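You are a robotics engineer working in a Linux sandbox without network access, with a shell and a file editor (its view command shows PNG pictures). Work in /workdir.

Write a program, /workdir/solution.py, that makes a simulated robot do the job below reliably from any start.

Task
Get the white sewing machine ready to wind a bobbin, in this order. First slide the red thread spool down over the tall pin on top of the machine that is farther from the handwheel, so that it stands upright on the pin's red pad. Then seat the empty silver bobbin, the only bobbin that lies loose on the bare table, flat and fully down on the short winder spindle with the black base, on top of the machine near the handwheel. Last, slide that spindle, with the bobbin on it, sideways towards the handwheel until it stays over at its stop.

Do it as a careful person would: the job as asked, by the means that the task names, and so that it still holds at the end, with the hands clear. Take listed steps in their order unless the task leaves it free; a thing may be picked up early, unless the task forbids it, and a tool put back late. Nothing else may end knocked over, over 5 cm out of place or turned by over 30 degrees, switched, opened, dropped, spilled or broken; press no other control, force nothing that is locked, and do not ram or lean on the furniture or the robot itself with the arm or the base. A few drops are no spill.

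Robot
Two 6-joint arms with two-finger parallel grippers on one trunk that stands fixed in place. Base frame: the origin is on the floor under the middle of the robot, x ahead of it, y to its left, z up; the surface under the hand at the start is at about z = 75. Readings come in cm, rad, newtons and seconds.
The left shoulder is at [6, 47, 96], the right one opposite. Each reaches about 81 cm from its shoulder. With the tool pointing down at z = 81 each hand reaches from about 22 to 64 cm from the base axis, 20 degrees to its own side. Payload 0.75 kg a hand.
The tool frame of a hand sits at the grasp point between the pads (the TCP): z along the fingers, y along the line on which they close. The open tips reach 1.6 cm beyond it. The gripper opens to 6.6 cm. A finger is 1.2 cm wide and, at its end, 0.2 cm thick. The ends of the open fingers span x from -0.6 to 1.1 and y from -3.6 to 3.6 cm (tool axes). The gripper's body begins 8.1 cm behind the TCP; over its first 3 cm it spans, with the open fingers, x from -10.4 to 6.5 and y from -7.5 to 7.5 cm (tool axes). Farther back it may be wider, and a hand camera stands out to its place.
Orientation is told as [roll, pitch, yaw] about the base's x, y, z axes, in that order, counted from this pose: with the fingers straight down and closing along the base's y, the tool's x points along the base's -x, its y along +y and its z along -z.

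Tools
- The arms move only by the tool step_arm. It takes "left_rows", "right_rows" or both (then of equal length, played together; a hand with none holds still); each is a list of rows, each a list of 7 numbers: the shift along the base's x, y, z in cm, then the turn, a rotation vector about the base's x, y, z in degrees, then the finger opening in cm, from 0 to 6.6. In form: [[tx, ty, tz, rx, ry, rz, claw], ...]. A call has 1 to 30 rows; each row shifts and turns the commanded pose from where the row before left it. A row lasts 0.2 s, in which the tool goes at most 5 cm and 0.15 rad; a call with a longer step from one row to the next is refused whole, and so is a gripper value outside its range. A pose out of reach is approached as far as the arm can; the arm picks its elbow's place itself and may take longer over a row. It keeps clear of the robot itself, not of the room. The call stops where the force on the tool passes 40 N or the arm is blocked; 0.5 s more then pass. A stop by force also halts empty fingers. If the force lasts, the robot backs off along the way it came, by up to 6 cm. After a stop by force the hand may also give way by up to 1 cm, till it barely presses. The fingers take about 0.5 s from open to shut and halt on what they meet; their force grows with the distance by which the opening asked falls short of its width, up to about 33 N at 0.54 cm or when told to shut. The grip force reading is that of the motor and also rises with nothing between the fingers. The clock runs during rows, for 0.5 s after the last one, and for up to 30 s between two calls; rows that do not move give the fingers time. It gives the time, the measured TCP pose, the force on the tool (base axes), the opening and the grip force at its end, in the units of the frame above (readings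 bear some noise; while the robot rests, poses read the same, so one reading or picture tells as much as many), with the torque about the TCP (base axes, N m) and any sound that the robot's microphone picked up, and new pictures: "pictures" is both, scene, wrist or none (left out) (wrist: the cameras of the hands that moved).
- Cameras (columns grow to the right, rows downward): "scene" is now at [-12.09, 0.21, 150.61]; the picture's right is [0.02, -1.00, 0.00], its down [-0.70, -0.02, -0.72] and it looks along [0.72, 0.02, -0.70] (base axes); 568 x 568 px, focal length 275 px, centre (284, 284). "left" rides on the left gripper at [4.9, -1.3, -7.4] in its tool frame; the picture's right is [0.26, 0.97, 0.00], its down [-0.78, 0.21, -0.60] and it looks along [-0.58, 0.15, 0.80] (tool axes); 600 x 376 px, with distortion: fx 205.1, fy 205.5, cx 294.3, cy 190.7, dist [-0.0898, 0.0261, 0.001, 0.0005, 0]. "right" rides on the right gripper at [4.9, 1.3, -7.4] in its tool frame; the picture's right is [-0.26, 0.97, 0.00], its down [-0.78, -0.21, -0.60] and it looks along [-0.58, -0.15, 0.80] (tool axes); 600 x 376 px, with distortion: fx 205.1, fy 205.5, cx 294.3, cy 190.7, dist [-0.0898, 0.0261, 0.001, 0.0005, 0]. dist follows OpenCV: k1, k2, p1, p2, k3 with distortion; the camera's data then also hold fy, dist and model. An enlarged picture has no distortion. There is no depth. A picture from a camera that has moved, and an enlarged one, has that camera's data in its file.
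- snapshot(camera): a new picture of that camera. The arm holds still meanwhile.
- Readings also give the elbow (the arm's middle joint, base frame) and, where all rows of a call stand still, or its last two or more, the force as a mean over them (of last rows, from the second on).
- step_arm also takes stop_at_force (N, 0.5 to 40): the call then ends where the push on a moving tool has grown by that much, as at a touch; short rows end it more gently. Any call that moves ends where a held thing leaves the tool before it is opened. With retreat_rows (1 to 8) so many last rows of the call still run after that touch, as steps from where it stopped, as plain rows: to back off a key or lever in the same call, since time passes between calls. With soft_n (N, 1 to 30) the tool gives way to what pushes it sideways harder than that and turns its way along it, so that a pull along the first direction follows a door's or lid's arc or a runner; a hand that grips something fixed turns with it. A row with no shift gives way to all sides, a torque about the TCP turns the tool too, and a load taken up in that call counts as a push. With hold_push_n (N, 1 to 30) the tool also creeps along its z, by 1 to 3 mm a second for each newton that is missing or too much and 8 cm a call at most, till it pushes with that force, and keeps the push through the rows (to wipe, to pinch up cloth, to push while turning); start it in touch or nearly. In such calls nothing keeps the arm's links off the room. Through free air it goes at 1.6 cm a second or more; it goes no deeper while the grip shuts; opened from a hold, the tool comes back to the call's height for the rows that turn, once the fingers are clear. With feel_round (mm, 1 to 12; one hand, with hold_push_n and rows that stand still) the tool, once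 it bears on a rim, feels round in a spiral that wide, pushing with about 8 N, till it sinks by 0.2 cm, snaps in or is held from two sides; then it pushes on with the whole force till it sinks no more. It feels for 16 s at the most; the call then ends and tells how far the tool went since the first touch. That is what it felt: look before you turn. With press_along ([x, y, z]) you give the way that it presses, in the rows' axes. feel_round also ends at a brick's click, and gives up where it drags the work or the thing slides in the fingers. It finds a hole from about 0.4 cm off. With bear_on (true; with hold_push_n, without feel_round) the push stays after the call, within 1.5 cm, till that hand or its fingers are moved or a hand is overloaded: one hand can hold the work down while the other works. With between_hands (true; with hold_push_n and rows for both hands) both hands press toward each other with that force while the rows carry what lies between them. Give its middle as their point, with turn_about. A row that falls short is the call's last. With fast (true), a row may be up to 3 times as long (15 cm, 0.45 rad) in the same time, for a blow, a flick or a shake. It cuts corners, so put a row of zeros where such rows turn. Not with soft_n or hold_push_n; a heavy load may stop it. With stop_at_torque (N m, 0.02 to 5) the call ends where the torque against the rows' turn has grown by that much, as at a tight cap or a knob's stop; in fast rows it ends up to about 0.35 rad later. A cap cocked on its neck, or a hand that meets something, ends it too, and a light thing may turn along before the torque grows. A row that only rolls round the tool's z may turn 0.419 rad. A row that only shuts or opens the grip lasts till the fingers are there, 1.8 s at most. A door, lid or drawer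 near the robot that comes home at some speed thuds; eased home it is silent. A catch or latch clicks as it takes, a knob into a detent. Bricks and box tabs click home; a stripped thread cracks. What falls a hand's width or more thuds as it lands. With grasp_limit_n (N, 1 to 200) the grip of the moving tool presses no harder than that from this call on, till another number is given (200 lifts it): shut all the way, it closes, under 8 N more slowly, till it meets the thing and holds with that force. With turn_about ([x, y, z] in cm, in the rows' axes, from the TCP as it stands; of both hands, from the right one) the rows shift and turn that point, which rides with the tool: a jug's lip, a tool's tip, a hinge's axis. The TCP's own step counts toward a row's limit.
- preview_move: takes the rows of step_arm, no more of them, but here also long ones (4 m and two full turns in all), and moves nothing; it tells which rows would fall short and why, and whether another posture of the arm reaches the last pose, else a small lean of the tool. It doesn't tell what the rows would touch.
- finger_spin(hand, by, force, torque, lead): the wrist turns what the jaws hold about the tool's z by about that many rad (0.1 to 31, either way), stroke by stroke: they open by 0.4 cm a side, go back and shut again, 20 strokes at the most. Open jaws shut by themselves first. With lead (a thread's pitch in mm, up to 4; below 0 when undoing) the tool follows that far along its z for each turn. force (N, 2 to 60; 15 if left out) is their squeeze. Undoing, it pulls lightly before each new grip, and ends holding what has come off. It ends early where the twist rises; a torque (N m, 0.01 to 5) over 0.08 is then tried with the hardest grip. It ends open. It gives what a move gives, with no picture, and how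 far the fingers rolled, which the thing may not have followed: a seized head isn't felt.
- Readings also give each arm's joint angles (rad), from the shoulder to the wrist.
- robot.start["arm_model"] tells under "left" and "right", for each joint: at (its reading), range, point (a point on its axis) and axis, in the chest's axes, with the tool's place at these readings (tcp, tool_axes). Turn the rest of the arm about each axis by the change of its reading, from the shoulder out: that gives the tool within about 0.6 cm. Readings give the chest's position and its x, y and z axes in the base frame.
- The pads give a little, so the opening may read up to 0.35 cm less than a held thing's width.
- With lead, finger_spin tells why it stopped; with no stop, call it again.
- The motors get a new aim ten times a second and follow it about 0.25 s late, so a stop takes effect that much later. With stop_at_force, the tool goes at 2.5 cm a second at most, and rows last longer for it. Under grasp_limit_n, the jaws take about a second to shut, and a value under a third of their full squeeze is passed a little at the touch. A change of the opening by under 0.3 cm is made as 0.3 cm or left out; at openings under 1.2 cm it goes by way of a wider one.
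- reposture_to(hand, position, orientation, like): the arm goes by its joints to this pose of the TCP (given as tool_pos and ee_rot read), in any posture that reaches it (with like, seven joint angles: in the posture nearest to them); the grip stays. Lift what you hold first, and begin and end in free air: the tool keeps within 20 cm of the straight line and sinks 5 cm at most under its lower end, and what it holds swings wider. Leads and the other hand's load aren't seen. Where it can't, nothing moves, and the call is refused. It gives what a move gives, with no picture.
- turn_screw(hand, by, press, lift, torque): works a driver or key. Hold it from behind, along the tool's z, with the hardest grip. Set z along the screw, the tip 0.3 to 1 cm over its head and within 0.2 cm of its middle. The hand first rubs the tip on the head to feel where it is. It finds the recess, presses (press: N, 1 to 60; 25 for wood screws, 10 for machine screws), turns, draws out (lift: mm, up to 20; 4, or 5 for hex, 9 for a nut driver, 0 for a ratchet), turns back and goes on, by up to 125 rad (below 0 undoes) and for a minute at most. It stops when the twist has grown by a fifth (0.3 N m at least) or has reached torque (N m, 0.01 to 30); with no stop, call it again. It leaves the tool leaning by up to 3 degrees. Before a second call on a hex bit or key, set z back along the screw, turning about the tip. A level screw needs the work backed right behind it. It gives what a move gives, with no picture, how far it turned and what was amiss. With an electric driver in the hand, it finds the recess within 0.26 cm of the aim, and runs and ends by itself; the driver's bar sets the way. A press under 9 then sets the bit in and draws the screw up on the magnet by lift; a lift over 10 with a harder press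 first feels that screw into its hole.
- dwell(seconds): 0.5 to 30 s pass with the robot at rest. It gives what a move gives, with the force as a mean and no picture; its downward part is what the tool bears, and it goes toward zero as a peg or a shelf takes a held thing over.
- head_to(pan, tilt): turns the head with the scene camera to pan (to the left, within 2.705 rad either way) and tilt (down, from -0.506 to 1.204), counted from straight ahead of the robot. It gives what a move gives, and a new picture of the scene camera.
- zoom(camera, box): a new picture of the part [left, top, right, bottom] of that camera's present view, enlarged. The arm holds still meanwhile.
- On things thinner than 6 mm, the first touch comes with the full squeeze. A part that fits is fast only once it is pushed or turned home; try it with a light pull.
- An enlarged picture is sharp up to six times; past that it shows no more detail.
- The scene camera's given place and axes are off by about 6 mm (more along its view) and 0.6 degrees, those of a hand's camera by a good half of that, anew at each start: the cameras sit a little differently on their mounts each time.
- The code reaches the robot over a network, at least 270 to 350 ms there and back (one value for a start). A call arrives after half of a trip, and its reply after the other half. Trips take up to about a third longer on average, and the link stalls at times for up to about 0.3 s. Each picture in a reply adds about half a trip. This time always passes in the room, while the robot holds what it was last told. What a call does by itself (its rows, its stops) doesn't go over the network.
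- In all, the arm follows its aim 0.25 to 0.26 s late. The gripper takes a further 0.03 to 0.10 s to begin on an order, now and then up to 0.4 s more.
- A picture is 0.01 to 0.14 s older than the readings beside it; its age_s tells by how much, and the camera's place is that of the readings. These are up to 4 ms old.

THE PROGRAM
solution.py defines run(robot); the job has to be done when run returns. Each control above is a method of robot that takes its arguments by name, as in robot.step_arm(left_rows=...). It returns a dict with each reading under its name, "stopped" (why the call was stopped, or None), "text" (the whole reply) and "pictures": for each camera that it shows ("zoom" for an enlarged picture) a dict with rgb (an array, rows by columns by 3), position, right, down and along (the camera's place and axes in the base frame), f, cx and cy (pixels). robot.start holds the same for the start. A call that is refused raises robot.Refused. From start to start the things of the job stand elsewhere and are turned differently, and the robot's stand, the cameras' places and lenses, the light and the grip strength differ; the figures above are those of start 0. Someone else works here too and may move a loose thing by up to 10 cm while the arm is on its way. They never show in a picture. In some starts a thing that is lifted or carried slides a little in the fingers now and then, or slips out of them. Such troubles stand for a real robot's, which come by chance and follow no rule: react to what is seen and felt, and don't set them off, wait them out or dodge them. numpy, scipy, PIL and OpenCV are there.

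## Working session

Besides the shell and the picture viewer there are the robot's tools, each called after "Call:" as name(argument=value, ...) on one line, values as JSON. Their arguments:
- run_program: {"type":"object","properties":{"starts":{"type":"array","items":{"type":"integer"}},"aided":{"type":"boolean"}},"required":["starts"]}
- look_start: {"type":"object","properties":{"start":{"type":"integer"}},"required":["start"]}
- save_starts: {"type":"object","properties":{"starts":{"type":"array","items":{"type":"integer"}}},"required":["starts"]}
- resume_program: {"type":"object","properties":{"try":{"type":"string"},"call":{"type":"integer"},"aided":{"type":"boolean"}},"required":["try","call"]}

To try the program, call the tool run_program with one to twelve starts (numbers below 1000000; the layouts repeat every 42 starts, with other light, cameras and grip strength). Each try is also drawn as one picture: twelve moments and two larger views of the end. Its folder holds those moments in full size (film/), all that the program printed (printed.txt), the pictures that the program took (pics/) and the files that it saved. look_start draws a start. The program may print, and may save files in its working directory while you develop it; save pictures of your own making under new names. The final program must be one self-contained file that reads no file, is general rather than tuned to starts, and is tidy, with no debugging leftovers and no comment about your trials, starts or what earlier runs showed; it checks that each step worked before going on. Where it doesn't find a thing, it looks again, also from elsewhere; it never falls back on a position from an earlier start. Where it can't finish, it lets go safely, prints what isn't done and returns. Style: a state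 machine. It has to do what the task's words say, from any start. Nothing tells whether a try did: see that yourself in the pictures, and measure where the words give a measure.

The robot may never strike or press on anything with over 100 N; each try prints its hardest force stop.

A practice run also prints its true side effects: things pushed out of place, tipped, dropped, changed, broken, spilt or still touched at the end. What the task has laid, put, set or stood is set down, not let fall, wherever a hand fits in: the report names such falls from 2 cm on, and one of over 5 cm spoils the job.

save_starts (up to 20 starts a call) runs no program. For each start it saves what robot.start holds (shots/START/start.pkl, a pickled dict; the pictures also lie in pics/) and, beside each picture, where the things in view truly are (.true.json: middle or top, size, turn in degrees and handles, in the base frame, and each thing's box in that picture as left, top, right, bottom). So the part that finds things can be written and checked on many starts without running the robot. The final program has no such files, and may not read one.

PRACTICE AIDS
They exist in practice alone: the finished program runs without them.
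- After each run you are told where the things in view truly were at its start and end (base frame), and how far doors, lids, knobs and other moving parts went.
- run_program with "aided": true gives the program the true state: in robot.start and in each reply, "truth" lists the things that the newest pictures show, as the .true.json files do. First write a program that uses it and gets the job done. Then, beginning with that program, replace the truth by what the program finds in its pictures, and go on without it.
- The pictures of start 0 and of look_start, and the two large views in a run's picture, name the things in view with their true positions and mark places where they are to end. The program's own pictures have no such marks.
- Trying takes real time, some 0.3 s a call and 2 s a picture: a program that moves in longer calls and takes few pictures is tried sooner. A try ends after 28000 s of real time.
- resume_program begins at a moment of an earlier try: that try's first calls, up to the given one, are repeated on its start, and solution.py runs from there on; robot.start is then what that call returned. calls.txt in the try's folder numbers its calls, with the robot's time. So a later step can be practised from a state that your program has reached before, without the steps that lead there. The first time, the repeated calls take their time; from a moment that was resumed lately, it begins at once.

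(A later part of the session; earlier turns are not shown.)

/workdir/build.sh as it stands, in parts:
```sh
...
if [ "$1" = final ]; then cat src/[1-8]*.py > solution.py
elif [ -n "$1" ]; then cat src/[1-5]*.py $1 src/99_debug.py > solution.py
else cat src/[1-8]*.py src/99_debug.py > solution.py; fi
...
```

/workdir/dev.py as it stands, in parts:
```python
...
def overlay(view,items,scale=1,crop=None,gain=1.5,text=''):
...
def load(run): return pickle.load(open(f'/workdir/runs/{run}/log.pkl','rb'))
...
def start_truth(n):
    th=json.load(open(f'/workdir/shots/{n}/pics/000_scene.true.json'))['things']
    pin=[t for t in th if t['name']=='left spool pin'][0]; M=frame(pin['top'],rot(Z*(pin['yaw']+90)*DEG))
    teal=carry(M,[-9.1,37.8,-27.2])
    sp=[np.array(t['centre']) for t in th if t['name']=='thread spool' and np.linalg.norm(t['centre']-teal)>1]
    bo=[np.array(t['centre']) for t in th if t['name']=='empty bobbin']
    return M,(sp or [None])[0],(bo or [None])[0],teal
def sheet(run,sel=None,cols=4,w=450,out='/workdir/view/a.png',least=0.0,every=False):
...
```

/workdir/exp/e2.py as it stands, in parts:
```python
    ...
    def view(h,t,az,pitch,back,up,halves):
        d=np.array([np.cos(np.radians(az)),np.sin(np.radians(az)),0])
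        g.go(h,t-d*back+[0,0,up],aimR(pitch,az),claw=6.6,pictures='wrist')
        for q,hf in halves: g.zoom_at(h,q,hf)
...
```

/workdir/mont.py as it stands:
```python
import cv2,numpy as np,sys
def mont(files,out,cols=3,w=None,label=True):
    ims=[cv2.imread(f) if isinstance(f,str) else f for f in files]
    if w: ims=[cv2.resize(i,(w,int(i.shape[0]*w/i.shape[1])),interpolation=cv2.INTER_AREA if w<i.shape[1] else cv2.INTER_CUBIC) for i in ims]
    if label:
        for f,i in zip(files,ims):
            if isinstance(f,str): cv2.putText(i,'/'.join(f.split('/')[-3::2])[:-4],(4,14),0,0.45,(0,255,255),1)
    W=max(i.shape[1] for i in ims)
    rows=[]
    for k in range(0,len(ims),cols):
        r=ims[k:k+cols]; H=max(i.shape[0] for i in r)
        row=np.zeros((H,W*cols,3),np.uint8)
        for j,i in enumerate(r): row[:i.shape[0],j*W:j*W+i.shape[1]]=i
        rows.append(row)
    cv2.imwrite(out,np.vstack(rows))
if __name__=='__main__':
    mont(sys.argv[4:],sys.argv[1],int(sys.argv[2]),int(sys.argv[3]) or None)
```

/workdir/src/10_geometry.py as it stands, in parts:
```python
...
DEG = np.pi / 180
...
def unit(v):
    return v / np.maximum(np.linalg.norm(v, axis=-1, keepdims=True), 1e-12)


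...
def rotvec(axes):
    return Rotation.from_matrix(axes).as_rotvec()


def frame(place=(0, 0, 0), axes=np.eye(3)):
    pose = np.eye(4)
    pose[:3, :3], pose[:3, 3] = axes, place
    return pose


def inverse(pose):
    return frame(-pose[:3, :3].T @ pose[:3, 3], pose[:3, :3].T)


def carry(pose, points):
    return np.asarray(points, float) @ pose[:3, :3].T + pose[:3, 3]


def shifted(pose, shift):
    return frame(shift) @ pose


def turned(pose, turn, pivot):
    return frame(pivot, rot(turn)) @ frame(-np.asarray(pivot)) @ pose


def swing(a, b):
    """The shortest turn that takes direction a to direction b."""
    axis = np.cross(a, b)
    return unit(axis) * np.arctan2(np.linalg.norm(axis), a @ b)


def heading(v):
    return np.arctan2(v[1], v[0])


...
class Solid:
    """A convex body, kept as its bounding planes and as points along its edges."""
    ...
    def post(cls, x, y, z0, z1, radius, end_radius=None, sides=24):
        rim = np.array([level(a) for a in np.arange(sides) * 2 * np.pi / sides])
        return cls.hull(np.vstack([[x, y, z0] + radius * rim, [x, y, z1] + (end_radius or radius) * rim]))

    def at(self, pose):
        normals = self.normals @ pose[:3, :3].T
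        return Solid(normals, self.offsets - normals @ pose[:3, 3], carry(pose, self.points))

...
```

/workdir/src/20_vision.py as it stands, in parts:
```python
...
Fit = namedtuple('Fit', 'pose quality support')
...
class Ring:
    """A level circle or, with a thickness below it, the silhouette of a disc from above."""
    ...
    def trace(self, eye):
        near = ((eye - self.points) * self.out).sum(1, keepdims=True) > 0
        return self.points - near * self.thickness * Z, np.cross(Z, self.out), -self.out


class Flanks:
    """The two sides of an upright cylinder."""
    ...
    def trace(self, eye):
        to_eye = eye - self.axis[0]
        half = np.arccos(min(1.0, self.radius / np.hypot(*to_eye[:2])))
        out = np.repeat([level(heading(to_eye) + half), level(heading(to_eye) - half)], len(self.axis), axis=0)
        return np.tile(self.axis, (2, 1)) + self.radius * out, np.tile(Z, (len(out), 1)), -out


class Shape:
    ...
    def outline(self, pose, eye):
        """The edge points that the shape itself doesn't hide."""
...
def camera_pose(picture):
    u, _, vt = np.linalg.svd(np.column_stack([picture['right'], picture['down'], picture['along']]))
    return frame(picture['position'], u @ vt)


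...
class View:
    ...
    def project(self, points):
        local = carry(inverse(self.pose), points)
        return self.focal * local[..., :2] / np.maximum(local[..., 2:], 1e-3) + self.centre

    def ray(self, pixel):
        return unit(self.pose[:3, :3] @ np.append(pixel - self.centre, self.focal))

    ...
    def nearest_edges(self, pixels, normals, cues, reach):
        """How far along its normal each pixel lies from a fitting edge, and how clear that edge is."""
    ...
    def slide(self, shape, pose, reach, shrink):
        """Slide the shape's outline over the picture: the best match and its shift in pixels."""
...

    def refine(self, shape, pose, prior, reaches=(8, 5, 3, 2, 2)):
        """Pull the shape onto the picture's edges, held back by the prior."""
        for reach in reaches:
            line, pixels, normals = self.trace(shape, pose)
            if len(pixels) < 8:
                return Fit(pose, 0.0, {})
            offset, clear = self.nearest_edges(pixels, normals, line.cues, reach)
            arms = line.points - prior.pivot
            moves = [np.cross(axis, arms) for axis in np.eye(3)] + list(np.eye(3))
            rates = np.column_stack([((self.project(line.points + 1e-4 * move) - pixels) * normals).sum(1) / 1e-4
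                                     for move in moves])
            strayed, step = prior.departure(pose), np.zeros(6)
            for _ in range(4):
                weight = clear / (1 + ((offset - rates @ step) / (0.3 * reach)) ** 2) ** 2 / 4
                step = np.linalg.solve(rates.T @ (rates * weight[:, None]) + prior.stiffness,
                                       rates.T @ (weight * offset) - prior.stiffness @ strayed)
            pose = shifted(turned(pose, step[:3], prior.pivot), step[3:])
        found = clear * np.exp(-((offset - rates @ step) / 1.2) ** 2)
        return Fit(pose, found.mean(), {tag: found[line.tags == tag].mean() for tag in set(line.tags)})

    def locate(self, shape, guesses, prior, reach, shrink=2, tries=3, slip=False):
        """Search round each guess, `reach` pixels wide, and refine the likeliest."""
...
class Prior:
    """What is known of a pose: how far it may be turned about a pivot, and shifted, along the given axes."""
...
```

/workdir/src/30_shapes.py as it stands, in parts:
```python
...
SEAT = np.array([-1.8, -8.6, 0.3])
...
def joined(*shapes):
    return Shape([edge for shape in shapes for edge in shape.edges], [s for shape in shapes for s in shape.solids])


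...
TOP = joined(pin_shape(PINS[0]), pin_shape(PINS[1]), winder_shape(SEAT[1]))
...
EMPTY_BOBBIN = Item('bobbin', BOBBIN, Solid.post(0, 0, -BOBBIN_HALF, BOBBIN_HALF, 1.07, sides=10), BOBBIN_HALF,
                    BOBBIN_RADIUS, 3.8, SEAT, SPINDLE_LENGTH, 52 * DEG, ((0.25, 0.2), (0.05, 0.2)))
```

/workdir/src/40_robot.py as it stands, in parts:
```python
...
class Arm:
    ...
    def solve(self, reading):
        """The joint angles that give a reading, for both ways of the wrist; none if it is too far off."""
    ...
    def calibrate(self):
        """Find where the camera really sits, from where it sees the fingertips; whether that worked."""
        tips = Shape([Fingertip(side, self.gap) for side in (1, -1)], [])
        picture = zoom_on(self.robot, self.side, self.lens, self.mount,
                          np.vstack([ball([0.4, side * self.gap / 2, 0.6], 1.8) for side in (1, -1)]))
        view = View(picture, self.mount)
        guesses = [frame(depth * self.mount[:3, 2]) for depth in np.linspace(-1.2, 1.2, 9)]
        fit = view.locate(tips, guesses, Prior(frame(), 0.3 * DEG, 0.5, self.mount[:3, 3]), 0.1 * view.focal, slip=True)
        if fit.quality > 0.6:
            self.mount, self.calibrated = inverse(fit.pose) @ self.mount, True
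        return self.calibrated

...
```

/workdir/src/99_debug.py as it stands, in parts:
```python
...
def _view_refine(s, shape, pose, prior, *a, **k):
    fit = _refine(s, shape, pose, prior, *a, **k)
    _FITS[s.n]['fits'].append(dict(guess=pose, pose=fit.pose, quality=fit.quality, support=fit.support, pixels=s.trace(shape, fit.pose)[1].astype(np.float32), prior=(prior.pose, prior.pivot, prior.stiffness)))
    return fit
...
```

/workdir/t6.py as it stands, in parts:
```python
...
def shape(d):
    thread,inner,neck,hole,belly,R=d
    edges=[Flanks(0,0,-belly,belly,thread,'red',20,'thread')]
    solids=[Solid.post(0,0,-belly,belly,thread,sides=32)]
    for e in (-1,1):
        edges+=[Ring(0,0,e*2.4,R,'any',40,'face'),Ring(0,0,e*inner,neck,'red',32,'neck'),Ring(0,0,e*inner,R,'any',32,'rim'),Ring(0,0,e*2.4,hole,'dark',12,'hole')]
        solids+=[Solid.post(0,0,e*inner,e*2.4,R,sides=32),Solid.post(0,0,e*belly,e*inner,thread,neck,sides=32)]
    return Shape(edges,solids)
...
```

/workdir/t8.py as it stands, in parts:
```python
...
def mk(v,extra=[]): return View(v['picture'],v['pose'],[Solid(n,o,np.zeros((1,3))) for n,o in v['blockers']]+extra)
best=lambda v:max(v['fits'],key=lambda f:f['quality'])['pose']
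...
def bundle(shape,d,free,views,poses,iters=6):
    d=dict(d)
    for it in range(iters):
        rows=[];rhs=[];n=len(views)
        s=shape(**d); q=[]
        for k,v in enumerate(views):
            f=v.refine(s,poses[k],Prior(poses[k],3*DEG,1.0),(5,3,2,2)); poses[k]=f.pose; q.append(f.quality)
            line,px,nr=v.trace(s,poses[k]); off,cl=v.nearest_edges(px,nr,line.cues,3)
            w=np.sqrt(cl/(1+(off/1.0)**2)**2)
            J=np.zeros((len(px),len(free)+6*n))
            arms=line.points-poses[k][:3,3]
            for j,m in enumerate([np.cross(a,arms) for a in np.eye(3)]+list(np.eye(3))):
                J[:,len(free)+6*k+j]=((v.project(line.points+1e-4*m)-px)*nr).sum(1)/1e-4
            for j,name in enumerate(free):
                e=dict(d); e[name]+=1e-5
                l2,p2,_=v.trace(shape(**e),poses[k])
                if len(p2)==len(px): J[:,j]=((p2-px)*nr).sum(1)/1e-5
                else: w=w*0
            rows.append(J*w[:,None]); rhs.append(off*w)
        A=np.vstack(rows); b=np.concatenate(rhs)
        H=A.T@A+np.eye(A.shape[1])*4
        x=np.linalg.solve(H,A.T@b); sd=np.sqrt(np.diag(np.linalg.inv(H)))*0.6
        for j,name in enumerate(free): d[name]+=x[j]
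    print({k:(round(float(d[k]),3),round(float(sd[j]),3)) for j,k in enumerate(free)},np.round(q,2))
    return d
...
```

```bash
cd /workdir && python3 -c "
from dev import *
sheet('020_start2',sel=[8,9,10,11,12,13,17,24,31],cols=3,w=640)"
```

```text
(no output)
```

View /workdir/view/a.png

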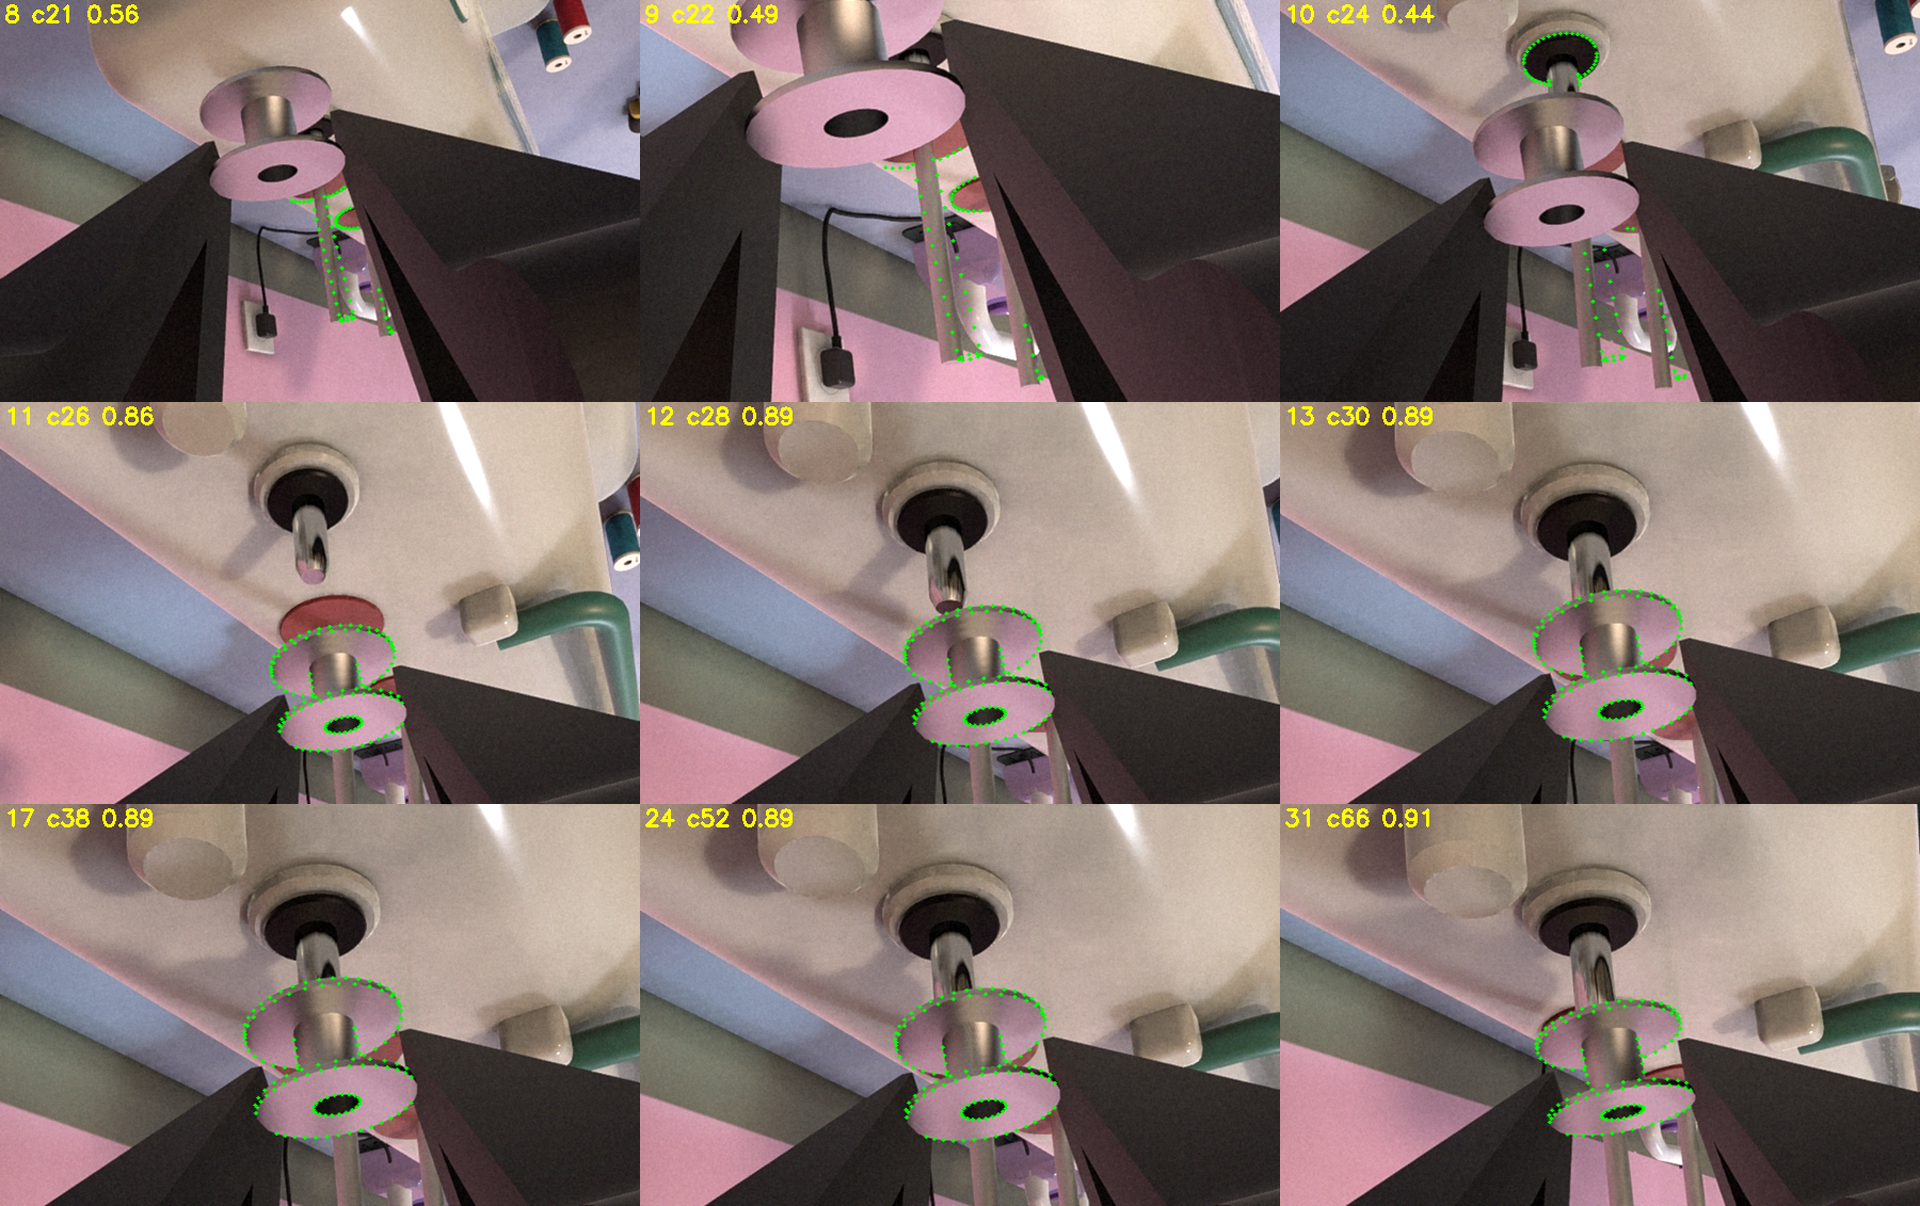

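```bash
cd /workdir
python3 - <<'EOF'
from dev import *
for n in range(42):
    st=pickle.load(open(f'shots/{n}/start.pkl','rb'))
    l,r=np.array(st['left_tool_pos']),np.array(st['right_tool_pos'])
    if abs(l-[30,47,115.8]).max()>1 or abs(r-[30,-47,115.8]).max()>1: print(n,l,r,st['right_ee_rot'])
ims=[cv2.resize(np.clip(cv2.imread(f'shots/{n}/pics/000_scene.png')*1.4,0,255).astype(np.uint8)[90:380],None,fx=1.7,fy=1.7,interpolation=cv2.INTER_CUBIC) for n in (21,28,36,39,9,29)]
mont(ims,'view/a.png',2,965)
EOF
```

```text
21 [ 30.03  47.   115.77] [ 27.95 -31.12 123.68] [-0.005, 0.007, 0.002]
25 [ 30.05  47.03 115.84] [ 25.09 -25.04 123.61] [-0.002, 0.0, 0.0]
28 [ 30.04  47.05 115.87] [ 23.64 -34.51 123.73] [-0.005, 0.007, 0.002]
```

View /workdir/view/a.png

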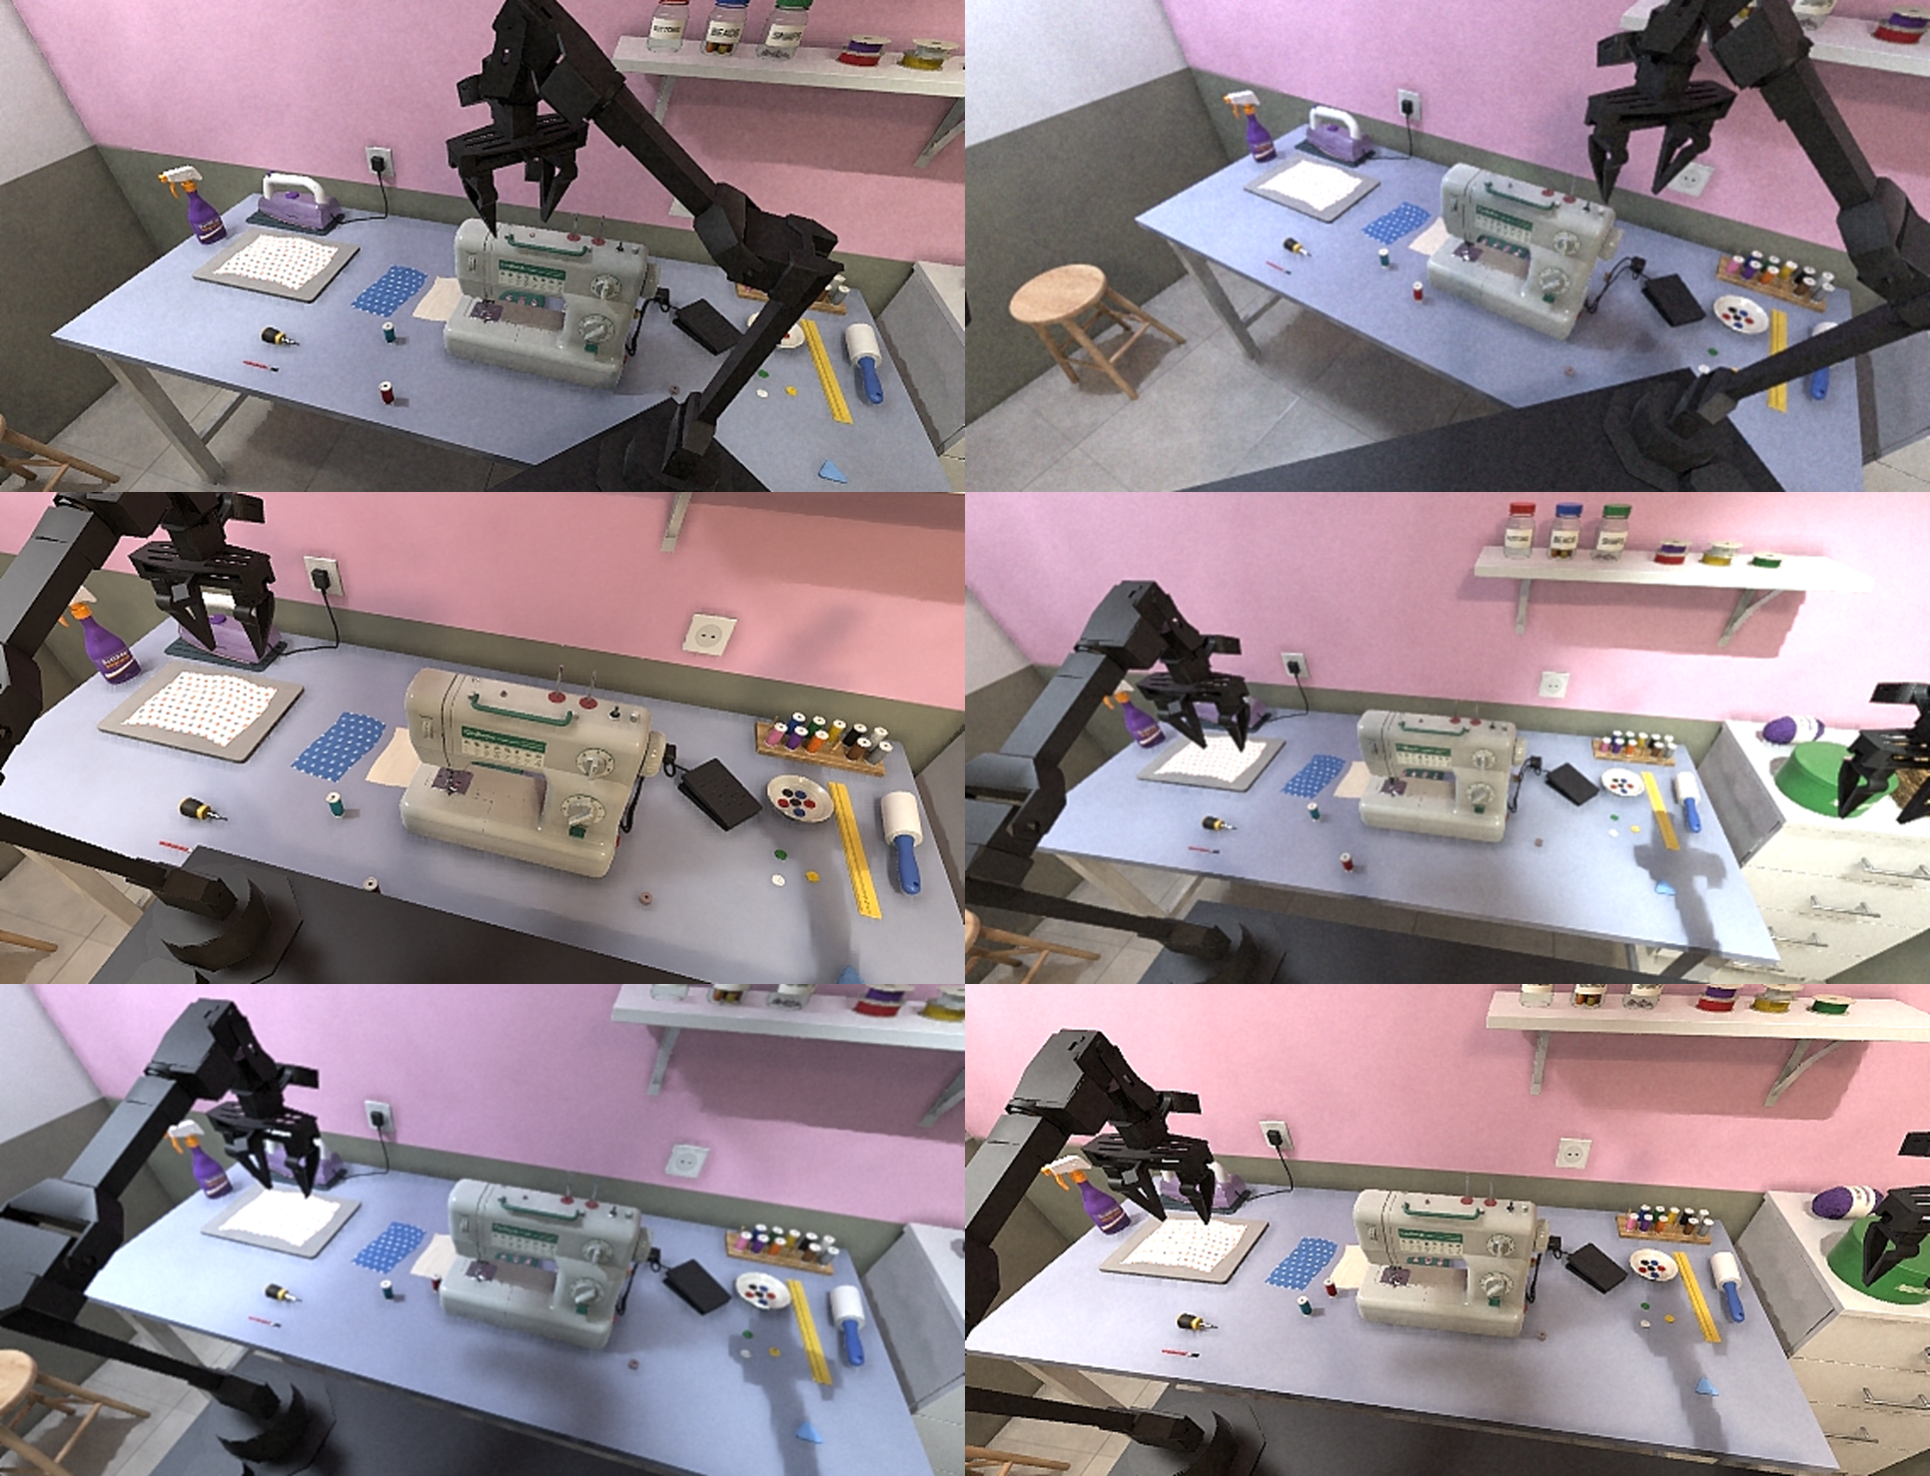

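```bash
cd /workdir && python3 - <<'EOF'
from dev import *
def tri(obs):
    A=np.zeros((3,3));b=np.zeros(3)
    for n,(u,v) in obs.items():
        st=pickle.load(open(f'shots/{n}/start.pkl','rb')); p=st['pictures']['scene']; M=start_truth(n)[0]
        C=inverse(M)@camera_pose(p); d=unit(C[:3,:3]@[u/1.7-p['cx'],v/1.7+90-p['cy'],p['f']])
        P=np.eye(3)-np.outer(d,d); A+=P; b+=P@C[:3,3]
    return np.linalg.solve(A,b)
print('shelf',tri({39:(509,72),21:(614,56),9:(612,28),29:(521,28)}))
print('socket',tri({39:(588,193),36:(710,142),9:(688,178),29:(609,169),28:(728,180)}))
print('rack',tri({39:(629,252),36:(757,240),9:(736,265),29:(654,243),28:(752,270)}))
print('pedal',tri({39:(616,312),36:(724,337),9:(703,332),29:(638,310),28:(715,325),21:(714,351)}))
print('table fl',tri({39:(75,357),9:(87,312),28:(171,218),21:(55,335)}))
print('table fr',tri({39:(811,466),29:(876,482)}))
for n in (21,25,28,0,1):
    M=start_truth(n)[0]; print(n,M[:3,3],heading(M[:3,0])/DEG,carry(inverse(M),[30,-47,115.8]))
EOF
```

```text
shelf [14.837 -0.739 26.586]
socket [ 47.668 -25.443 -13.094]
rack [ 23.742 -37.871 -19.51 ]
pedal [ 11.611 -36.138 -32.241]
table fl [-42.67   77.819  -9.082]
table fr [-38.857 -59.338 -12.638]
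21 [ 44.8 -54.4 104.6] -45.00000000000001 [-15.698  -5.233  11.2  ]
25 [ 45.1  -6.8 104.6] 0.0 [-15.1 -40.2  11.2]
28 [ 51.8 -40.2 104.6] -45.00000000000001 [-10.607 -20.223  11.2  ]
0 [ 45.1  -1.8 104.6] 0.0 [-15.1 -45.2  11.2]
1 [ 45.1  -1.8 104.6] 0.0 [-15.1 -45.2  11.2]
```

```bash
cd /workdir && python3 - <<'EOF'
s=open('src/20_vision.py').read()
a=s.index('    def refine(self')
s=s[:a]+'''    def refine(self, shape, guess, slack, reaches=(8, 5, 3, 2, 2)):
        """Pull the shape onto the picture's edges, as far from the guess as the slack allows."""
        pose, pivot = guess, guess[:3, 3] if slack.pivot is None else slack.pivot
        for reach in reaches:
            line, pixels, normals = self.trace(shape, pose)
            if len(pixels) < 16:
                return Fit(pose, 0.0, {})
            offset, clear = self.nearest_edges(pixels, normals, line.cues, reach)
            moves = [np.cross(axis, line.points - pivot) for axis in np.eye(3)] + list(np.eye(3))
            rates = np.column_stack([((self.project(line.points + 1e-4 * move) - pixels) * normals).sum(1) / 1e-4
                                     for move in moves])
            change, step = pose @ inverse(guess), np.zeros(6)
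            strayed = np.append(rotvec(change[:3, :3]), carry(change, pivot) - pivot)
            for _ in range(4):
                weight = clear / (1 + ((offset - rates @ step) / (0.3 * reach)) ** 2) ** 2 / 4
                step = np.linalg.solve(rates.T @ (rates * weight[:, None]) + slack.stiffness,
                                       rates.T @ (weight * offset) - slack.stiffness @ strayed)
            pose = shifted(turned(pose, step[:3], pivot), step[3:])
        found = clear * np.exp(-((offset - rates @ step) / 1.2) ** 2)
        return Fit(pose, found.mean(), {tag: found[line.tags == tag].mean() for tag in set(line.tags)})

    def matches(self, shape, guesses, slack, reach, plane=None, tries=3, shrink=2):
        """Search round each guess, `reach` pixels wide, and refine the likeliest; the best fit comes first.

        A guess is moved within the plane of that normal, or else swung about the eye.
        """
        fits = []
        for _, shift, guess in sorted(((*self.slide(shape, guess, reach, shrink), guess) for guess in guesses),
                                      key=lambda match: -match[0])[:tries]:
            middle = shape.outline(guess, self.eye).points.mean(0) - self.eye
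            sight = self.ray(self.project(self.eye + middle) + shift)
            if plane is None:
                guess = turned(guess, swing(unit(middle), sight), self.eye)
            else:
                guess = shifted(guess, sight * (middle @ plane) / (sight @ plane) - middle)
            fits.append(self.refine(shape, guess, slack))
        return sorted(fits, key=lambda fit: -fit.quality)

    def variants(self, shape, pose, depths, rolls=(0,)):
        """The pose made nearer or farther by these shares, and rolled about the line of sight."""
        middle = shape.outline(pose, self.eye).points.mean(0)
        sight = middle - self.eye
        return [turned(shifted(pose, depth * sight), roll * unit(sight), middle) for depth in depths for roll in rolls]

    def span(self, length, point):
        """How many pixels a length covers at that place."""
        return self.focal * length / np.linalg.norm(point - self.eye)


class Slack:
    """How far a pose may be turned about a pivot (else its origin), and shifted, along the given axes."""

    def __init__(self, turn, shift, pivot=None, axes=np.eye(3)):
        self.pivot, self.stiffness = pivot, np.zeros((6, 6))
        for k, spread in ((0, turn), (3, shift)):
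            self.stiffness[k:k + 3, k:k + 3] = axes @ np.diag(1 / (np.ones(3) * spread) ** 2) @ axes.T
'''
open('src/20_vision.py','w').write(s)
s=open('src/40_robot.py').read()
s=s.replace("""        fit = view.locate(tips, guesses, Prior(frame(), 0.3 * DEG, 0.5, self.mount[:3, 3]), 0.1 * view.focal, slip=True)
""","""        fit = view.matches(tips, guesses, Slack(0.3 * DEG, 0.5, view.eye), 0.1 * view.focal, self.mount[:3, 2])[0]
""")
open('src/40_robot.py','w').write(s)
s=open('src/99_debug.py').read()
s=s.replace(", prior=(prior.pose, prior.pivot, prior.stiffness)",", prior=(prior.pivot, prior.stiffness)")
open('src/99_debug.py','w').write(s)
s=open('t8.py').read().replace("Prior(poses[k],3*DEG,1.0)","Slack(3*DEG,1.0)"); open('t8.py','w').write(s)
EOF
cat > t10.py <<'EOF'
from t8 import *
U=load('020_start2')['views']
M0=start_truth(2)[0]
views=[];poses=[]
for i in (11,12,13,17):
    B=U[i]['fits'][0]['pose']; v=mk(U[i],[EMPTY_BOBBIN.body.at(B)]); G=U[i]['fits'][1]['pose']
    g=[turned(p,a*DEG*Z,carry(p,SEAT)) for p in v.variants(TOP,G,(-.06,-.03,0,.03),np.array([-4,0,4])*DEG) for a in (-4,0,4)]
    f=v.matches(TOP,g,Slack(3*DEG,.5,carry(G,SEAT)),30,tries=8)[0]; print(i,f.quality,carry(inverse(f.pose),carry(B,-.575*Z))-SEAT)
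    views.append(v); poses.append(f.pose)
for A,idx in ((W,(8,9,10,13)),(V,(11,))):
    for i in idx:
        if A[i]['fits']: views.append(mk(A[i])); poses.append(best(A[i]))
def ext(rc,zc,rc2,zc2,sx,sy,sr,sr2,sz,sz2):
    E=[Ring(-1.8,-8.6,zc,rc,'any',40,'collar'),Ring(-1.8,-8.6,zc2,rc2,'any',40,'collar2'),Flanks(sx,sy,.1,.85,sr,'any',8,'stop'),Ring(sx,sy,sz2,sr2,'any',32,'stoptop')]
    S=[Solid.post(sx,sy,-.1,sz,sr,sides=32),Solid.post(sx,sy,sz,sz2,sr,sr2,sides=32),Solid.post(-1.8,-8.6,-.1,zc,rc,sides=32),Solid.post(-1.8,-8.6,.2,.3,.69,sides=32)]
    return joined(TOP,Shape(E,S))
d=dict(rc=.92,zc=.05,rc2=.8,zc2=.2,sx=-1.8,sy=-11.3,sr=.6,sr2=.45,sz=1.0,sz2=1.15)
mont([overlay(views[k],[(ext(**d),poses[k],(0,255,0))],4,c,1.3) for k,c in ((0,(130,0,370,220)),(3,(130,0,370,220)),(4,(30,70,200,226)))],'view/a.png',2,960)
EOF
python3 t10.py
```

```text
11 0.8484074468876243 [0.024 0.452 2.787]
12 0.8056832091666837 [-0.125  0.373  1.951]
13 0.7334300785907706 [0.045 0.404 1.436]
17 0.8526217447783432 [-0.068 -0.155  1.509]
```

View /workdir/view/a.png

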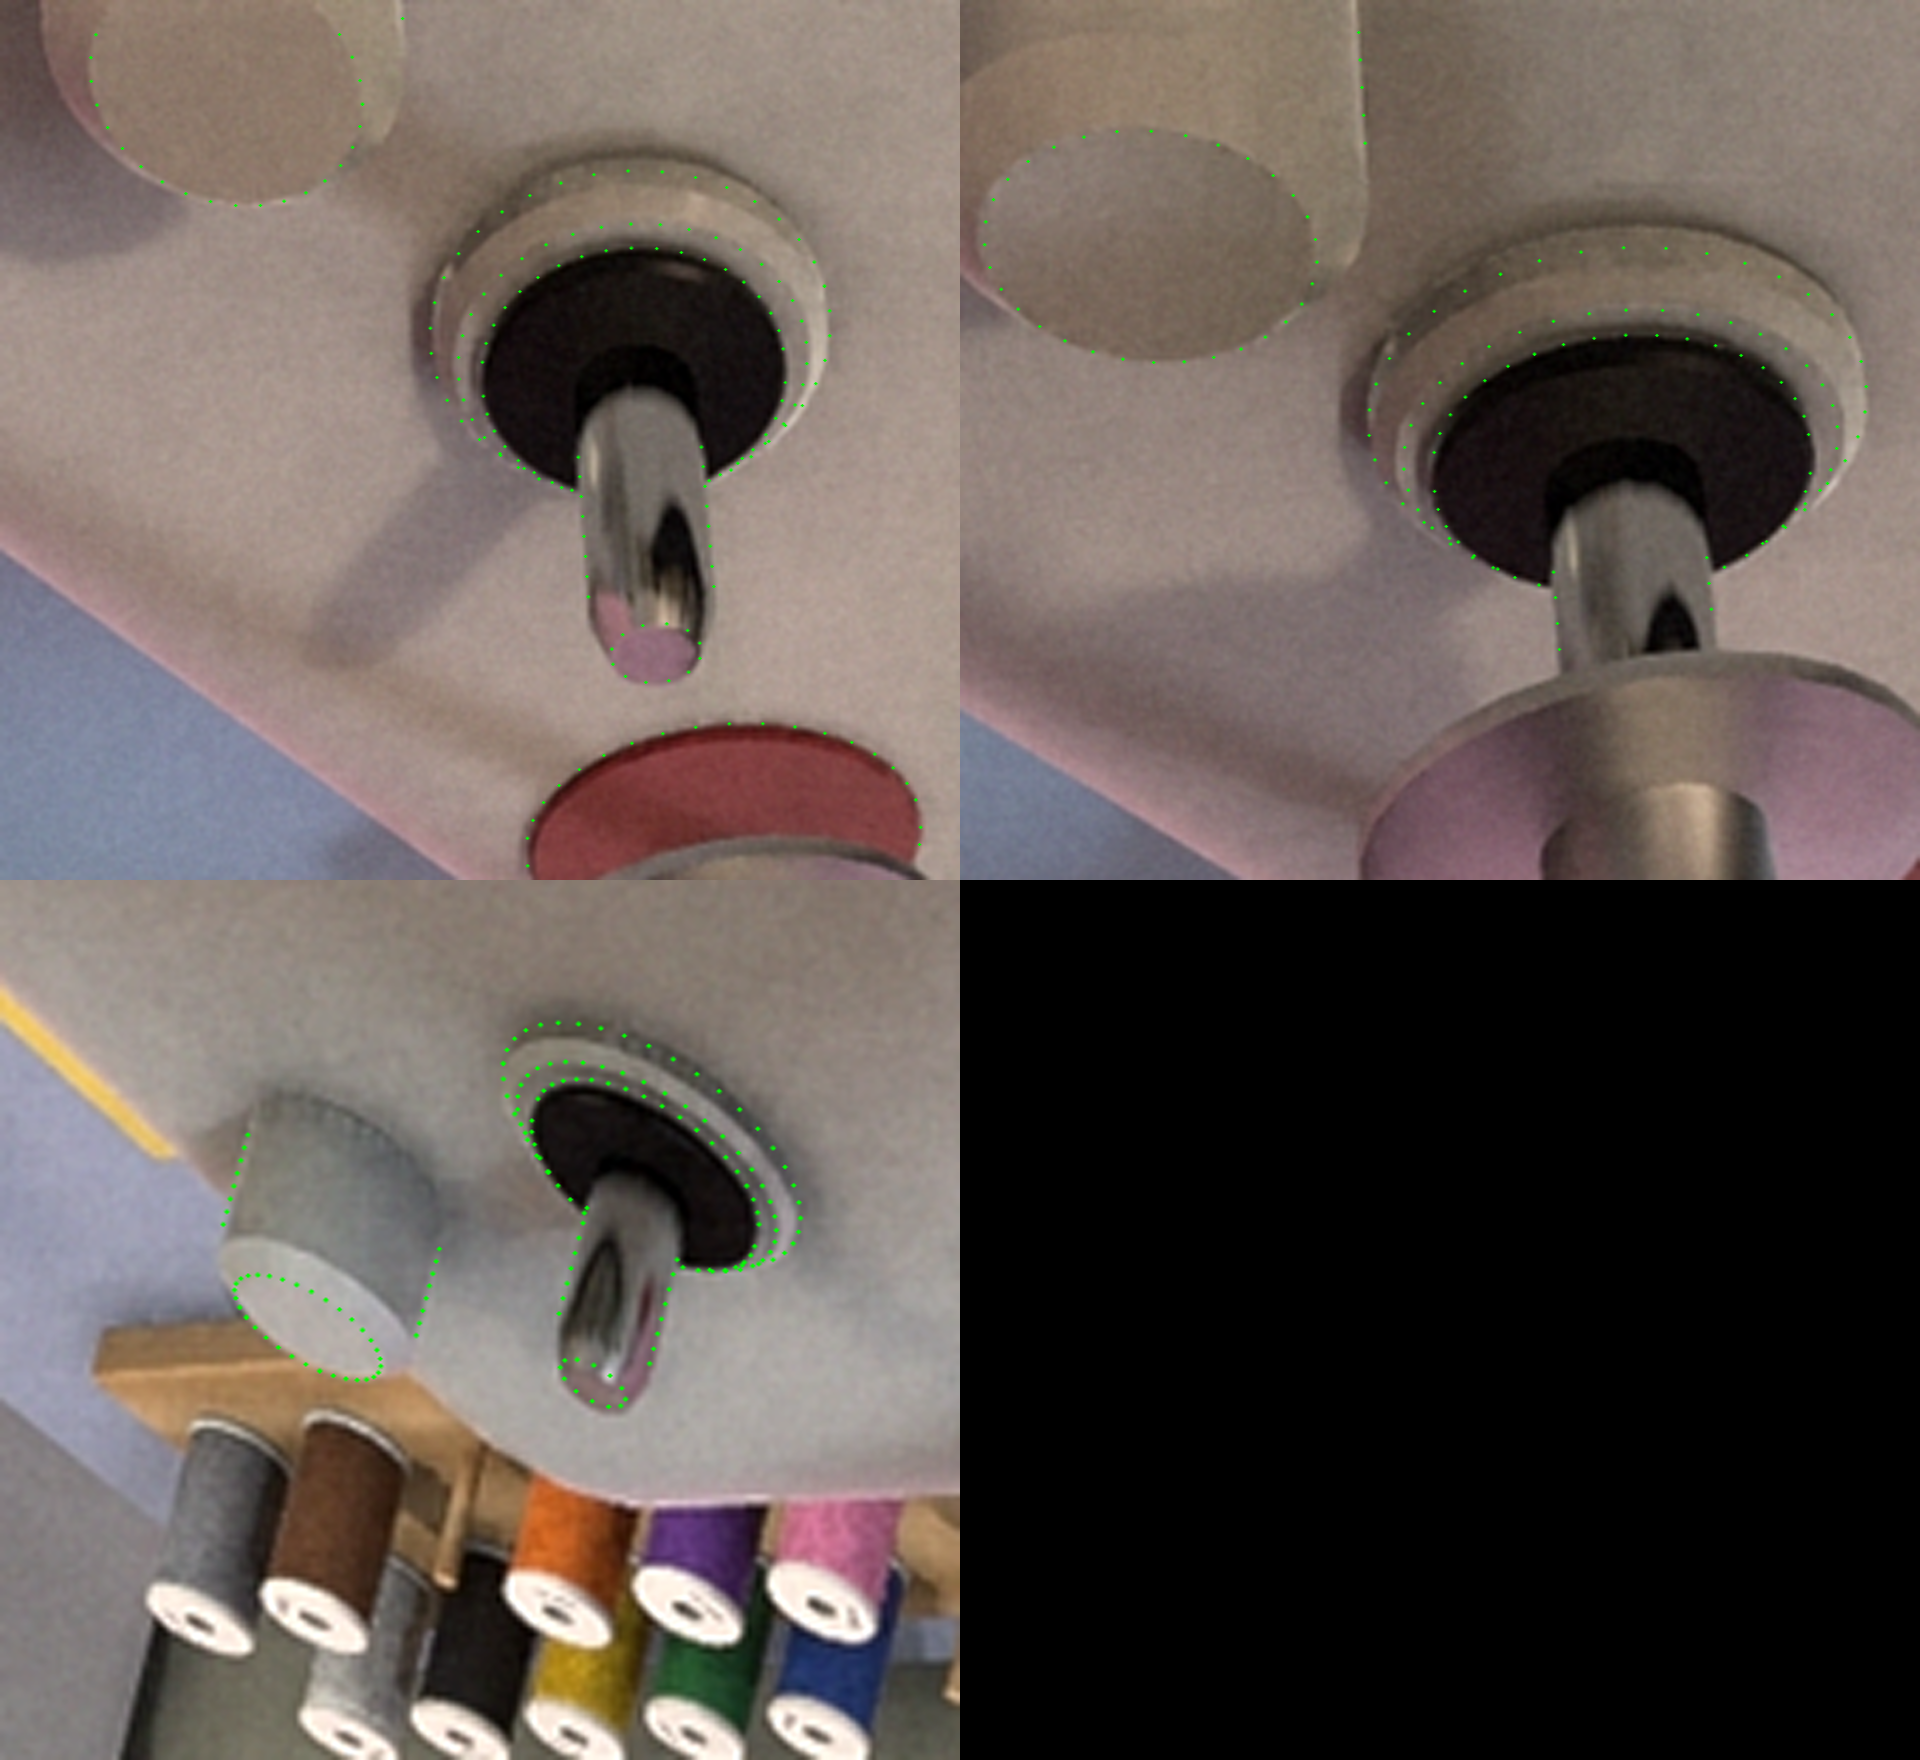

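```bash
cd /workdir && cat >> t10.py <<'EOF'
def full(sx,sy,sr,sr2,sz2,**k):
    E=[Flanks(sx,sy,.1,.85,sr,'any',8,'stop'),Ring(sx,sy,sz2,sr2,'any',32,'stoptop')]
    S=[Solid.post(sx,sy,-.1,1.0,sr,sides=32),Solid.post(sx,sy,1.0,sz2,sr,sr2,sides=32)]
    return joined(top(**k),Shape(E,S))
d=dict(rp=1.3,tp=.075,rpin=.24,hp=5.2,rb=.69,zb=.3,tb=.085,rs=.28,rt=.2,zt=1.71,wx=-1.8,wy=-8.6,y2=-4.6,sx=-1.8,sy=-11.3,sr=.6,sr2=.45,sz2=1.15)
views.append(mk(V[10])); poses.append(best(V[10]))
for _ in range(2): d=bundle(full,d,[k for k in d if k not in('wy','y2')],views,poses)
EOF
python3 t10.py | tail -1
```

```text
{'rp': (1.298, 0.003), 'tp': (0.072, 0.007), 'rpin': (0.24, 0.001), 'hp': (5.229, 0.01), 'rb': (0.688, 0.002), 'zb': (0.286, 0.007), 'tb': (0.081, 0.005), 'rs': (0.282, 0.001), 'rt': (0.197, 0.002), 'zt': (1.713, 0.008), 'wx': (-1.807, 0.004), 'sx': (-1.813, 0.005), 'sy': (-11.298, 0.004), 'sr': (0.602, 0.002), 'sr2': (0.448, 0.001), 'sz2': (1.127, 0.007)} [0.87 0.85 0.58 0.89 0.87 0.88 0.89 0.82 0.88]
```

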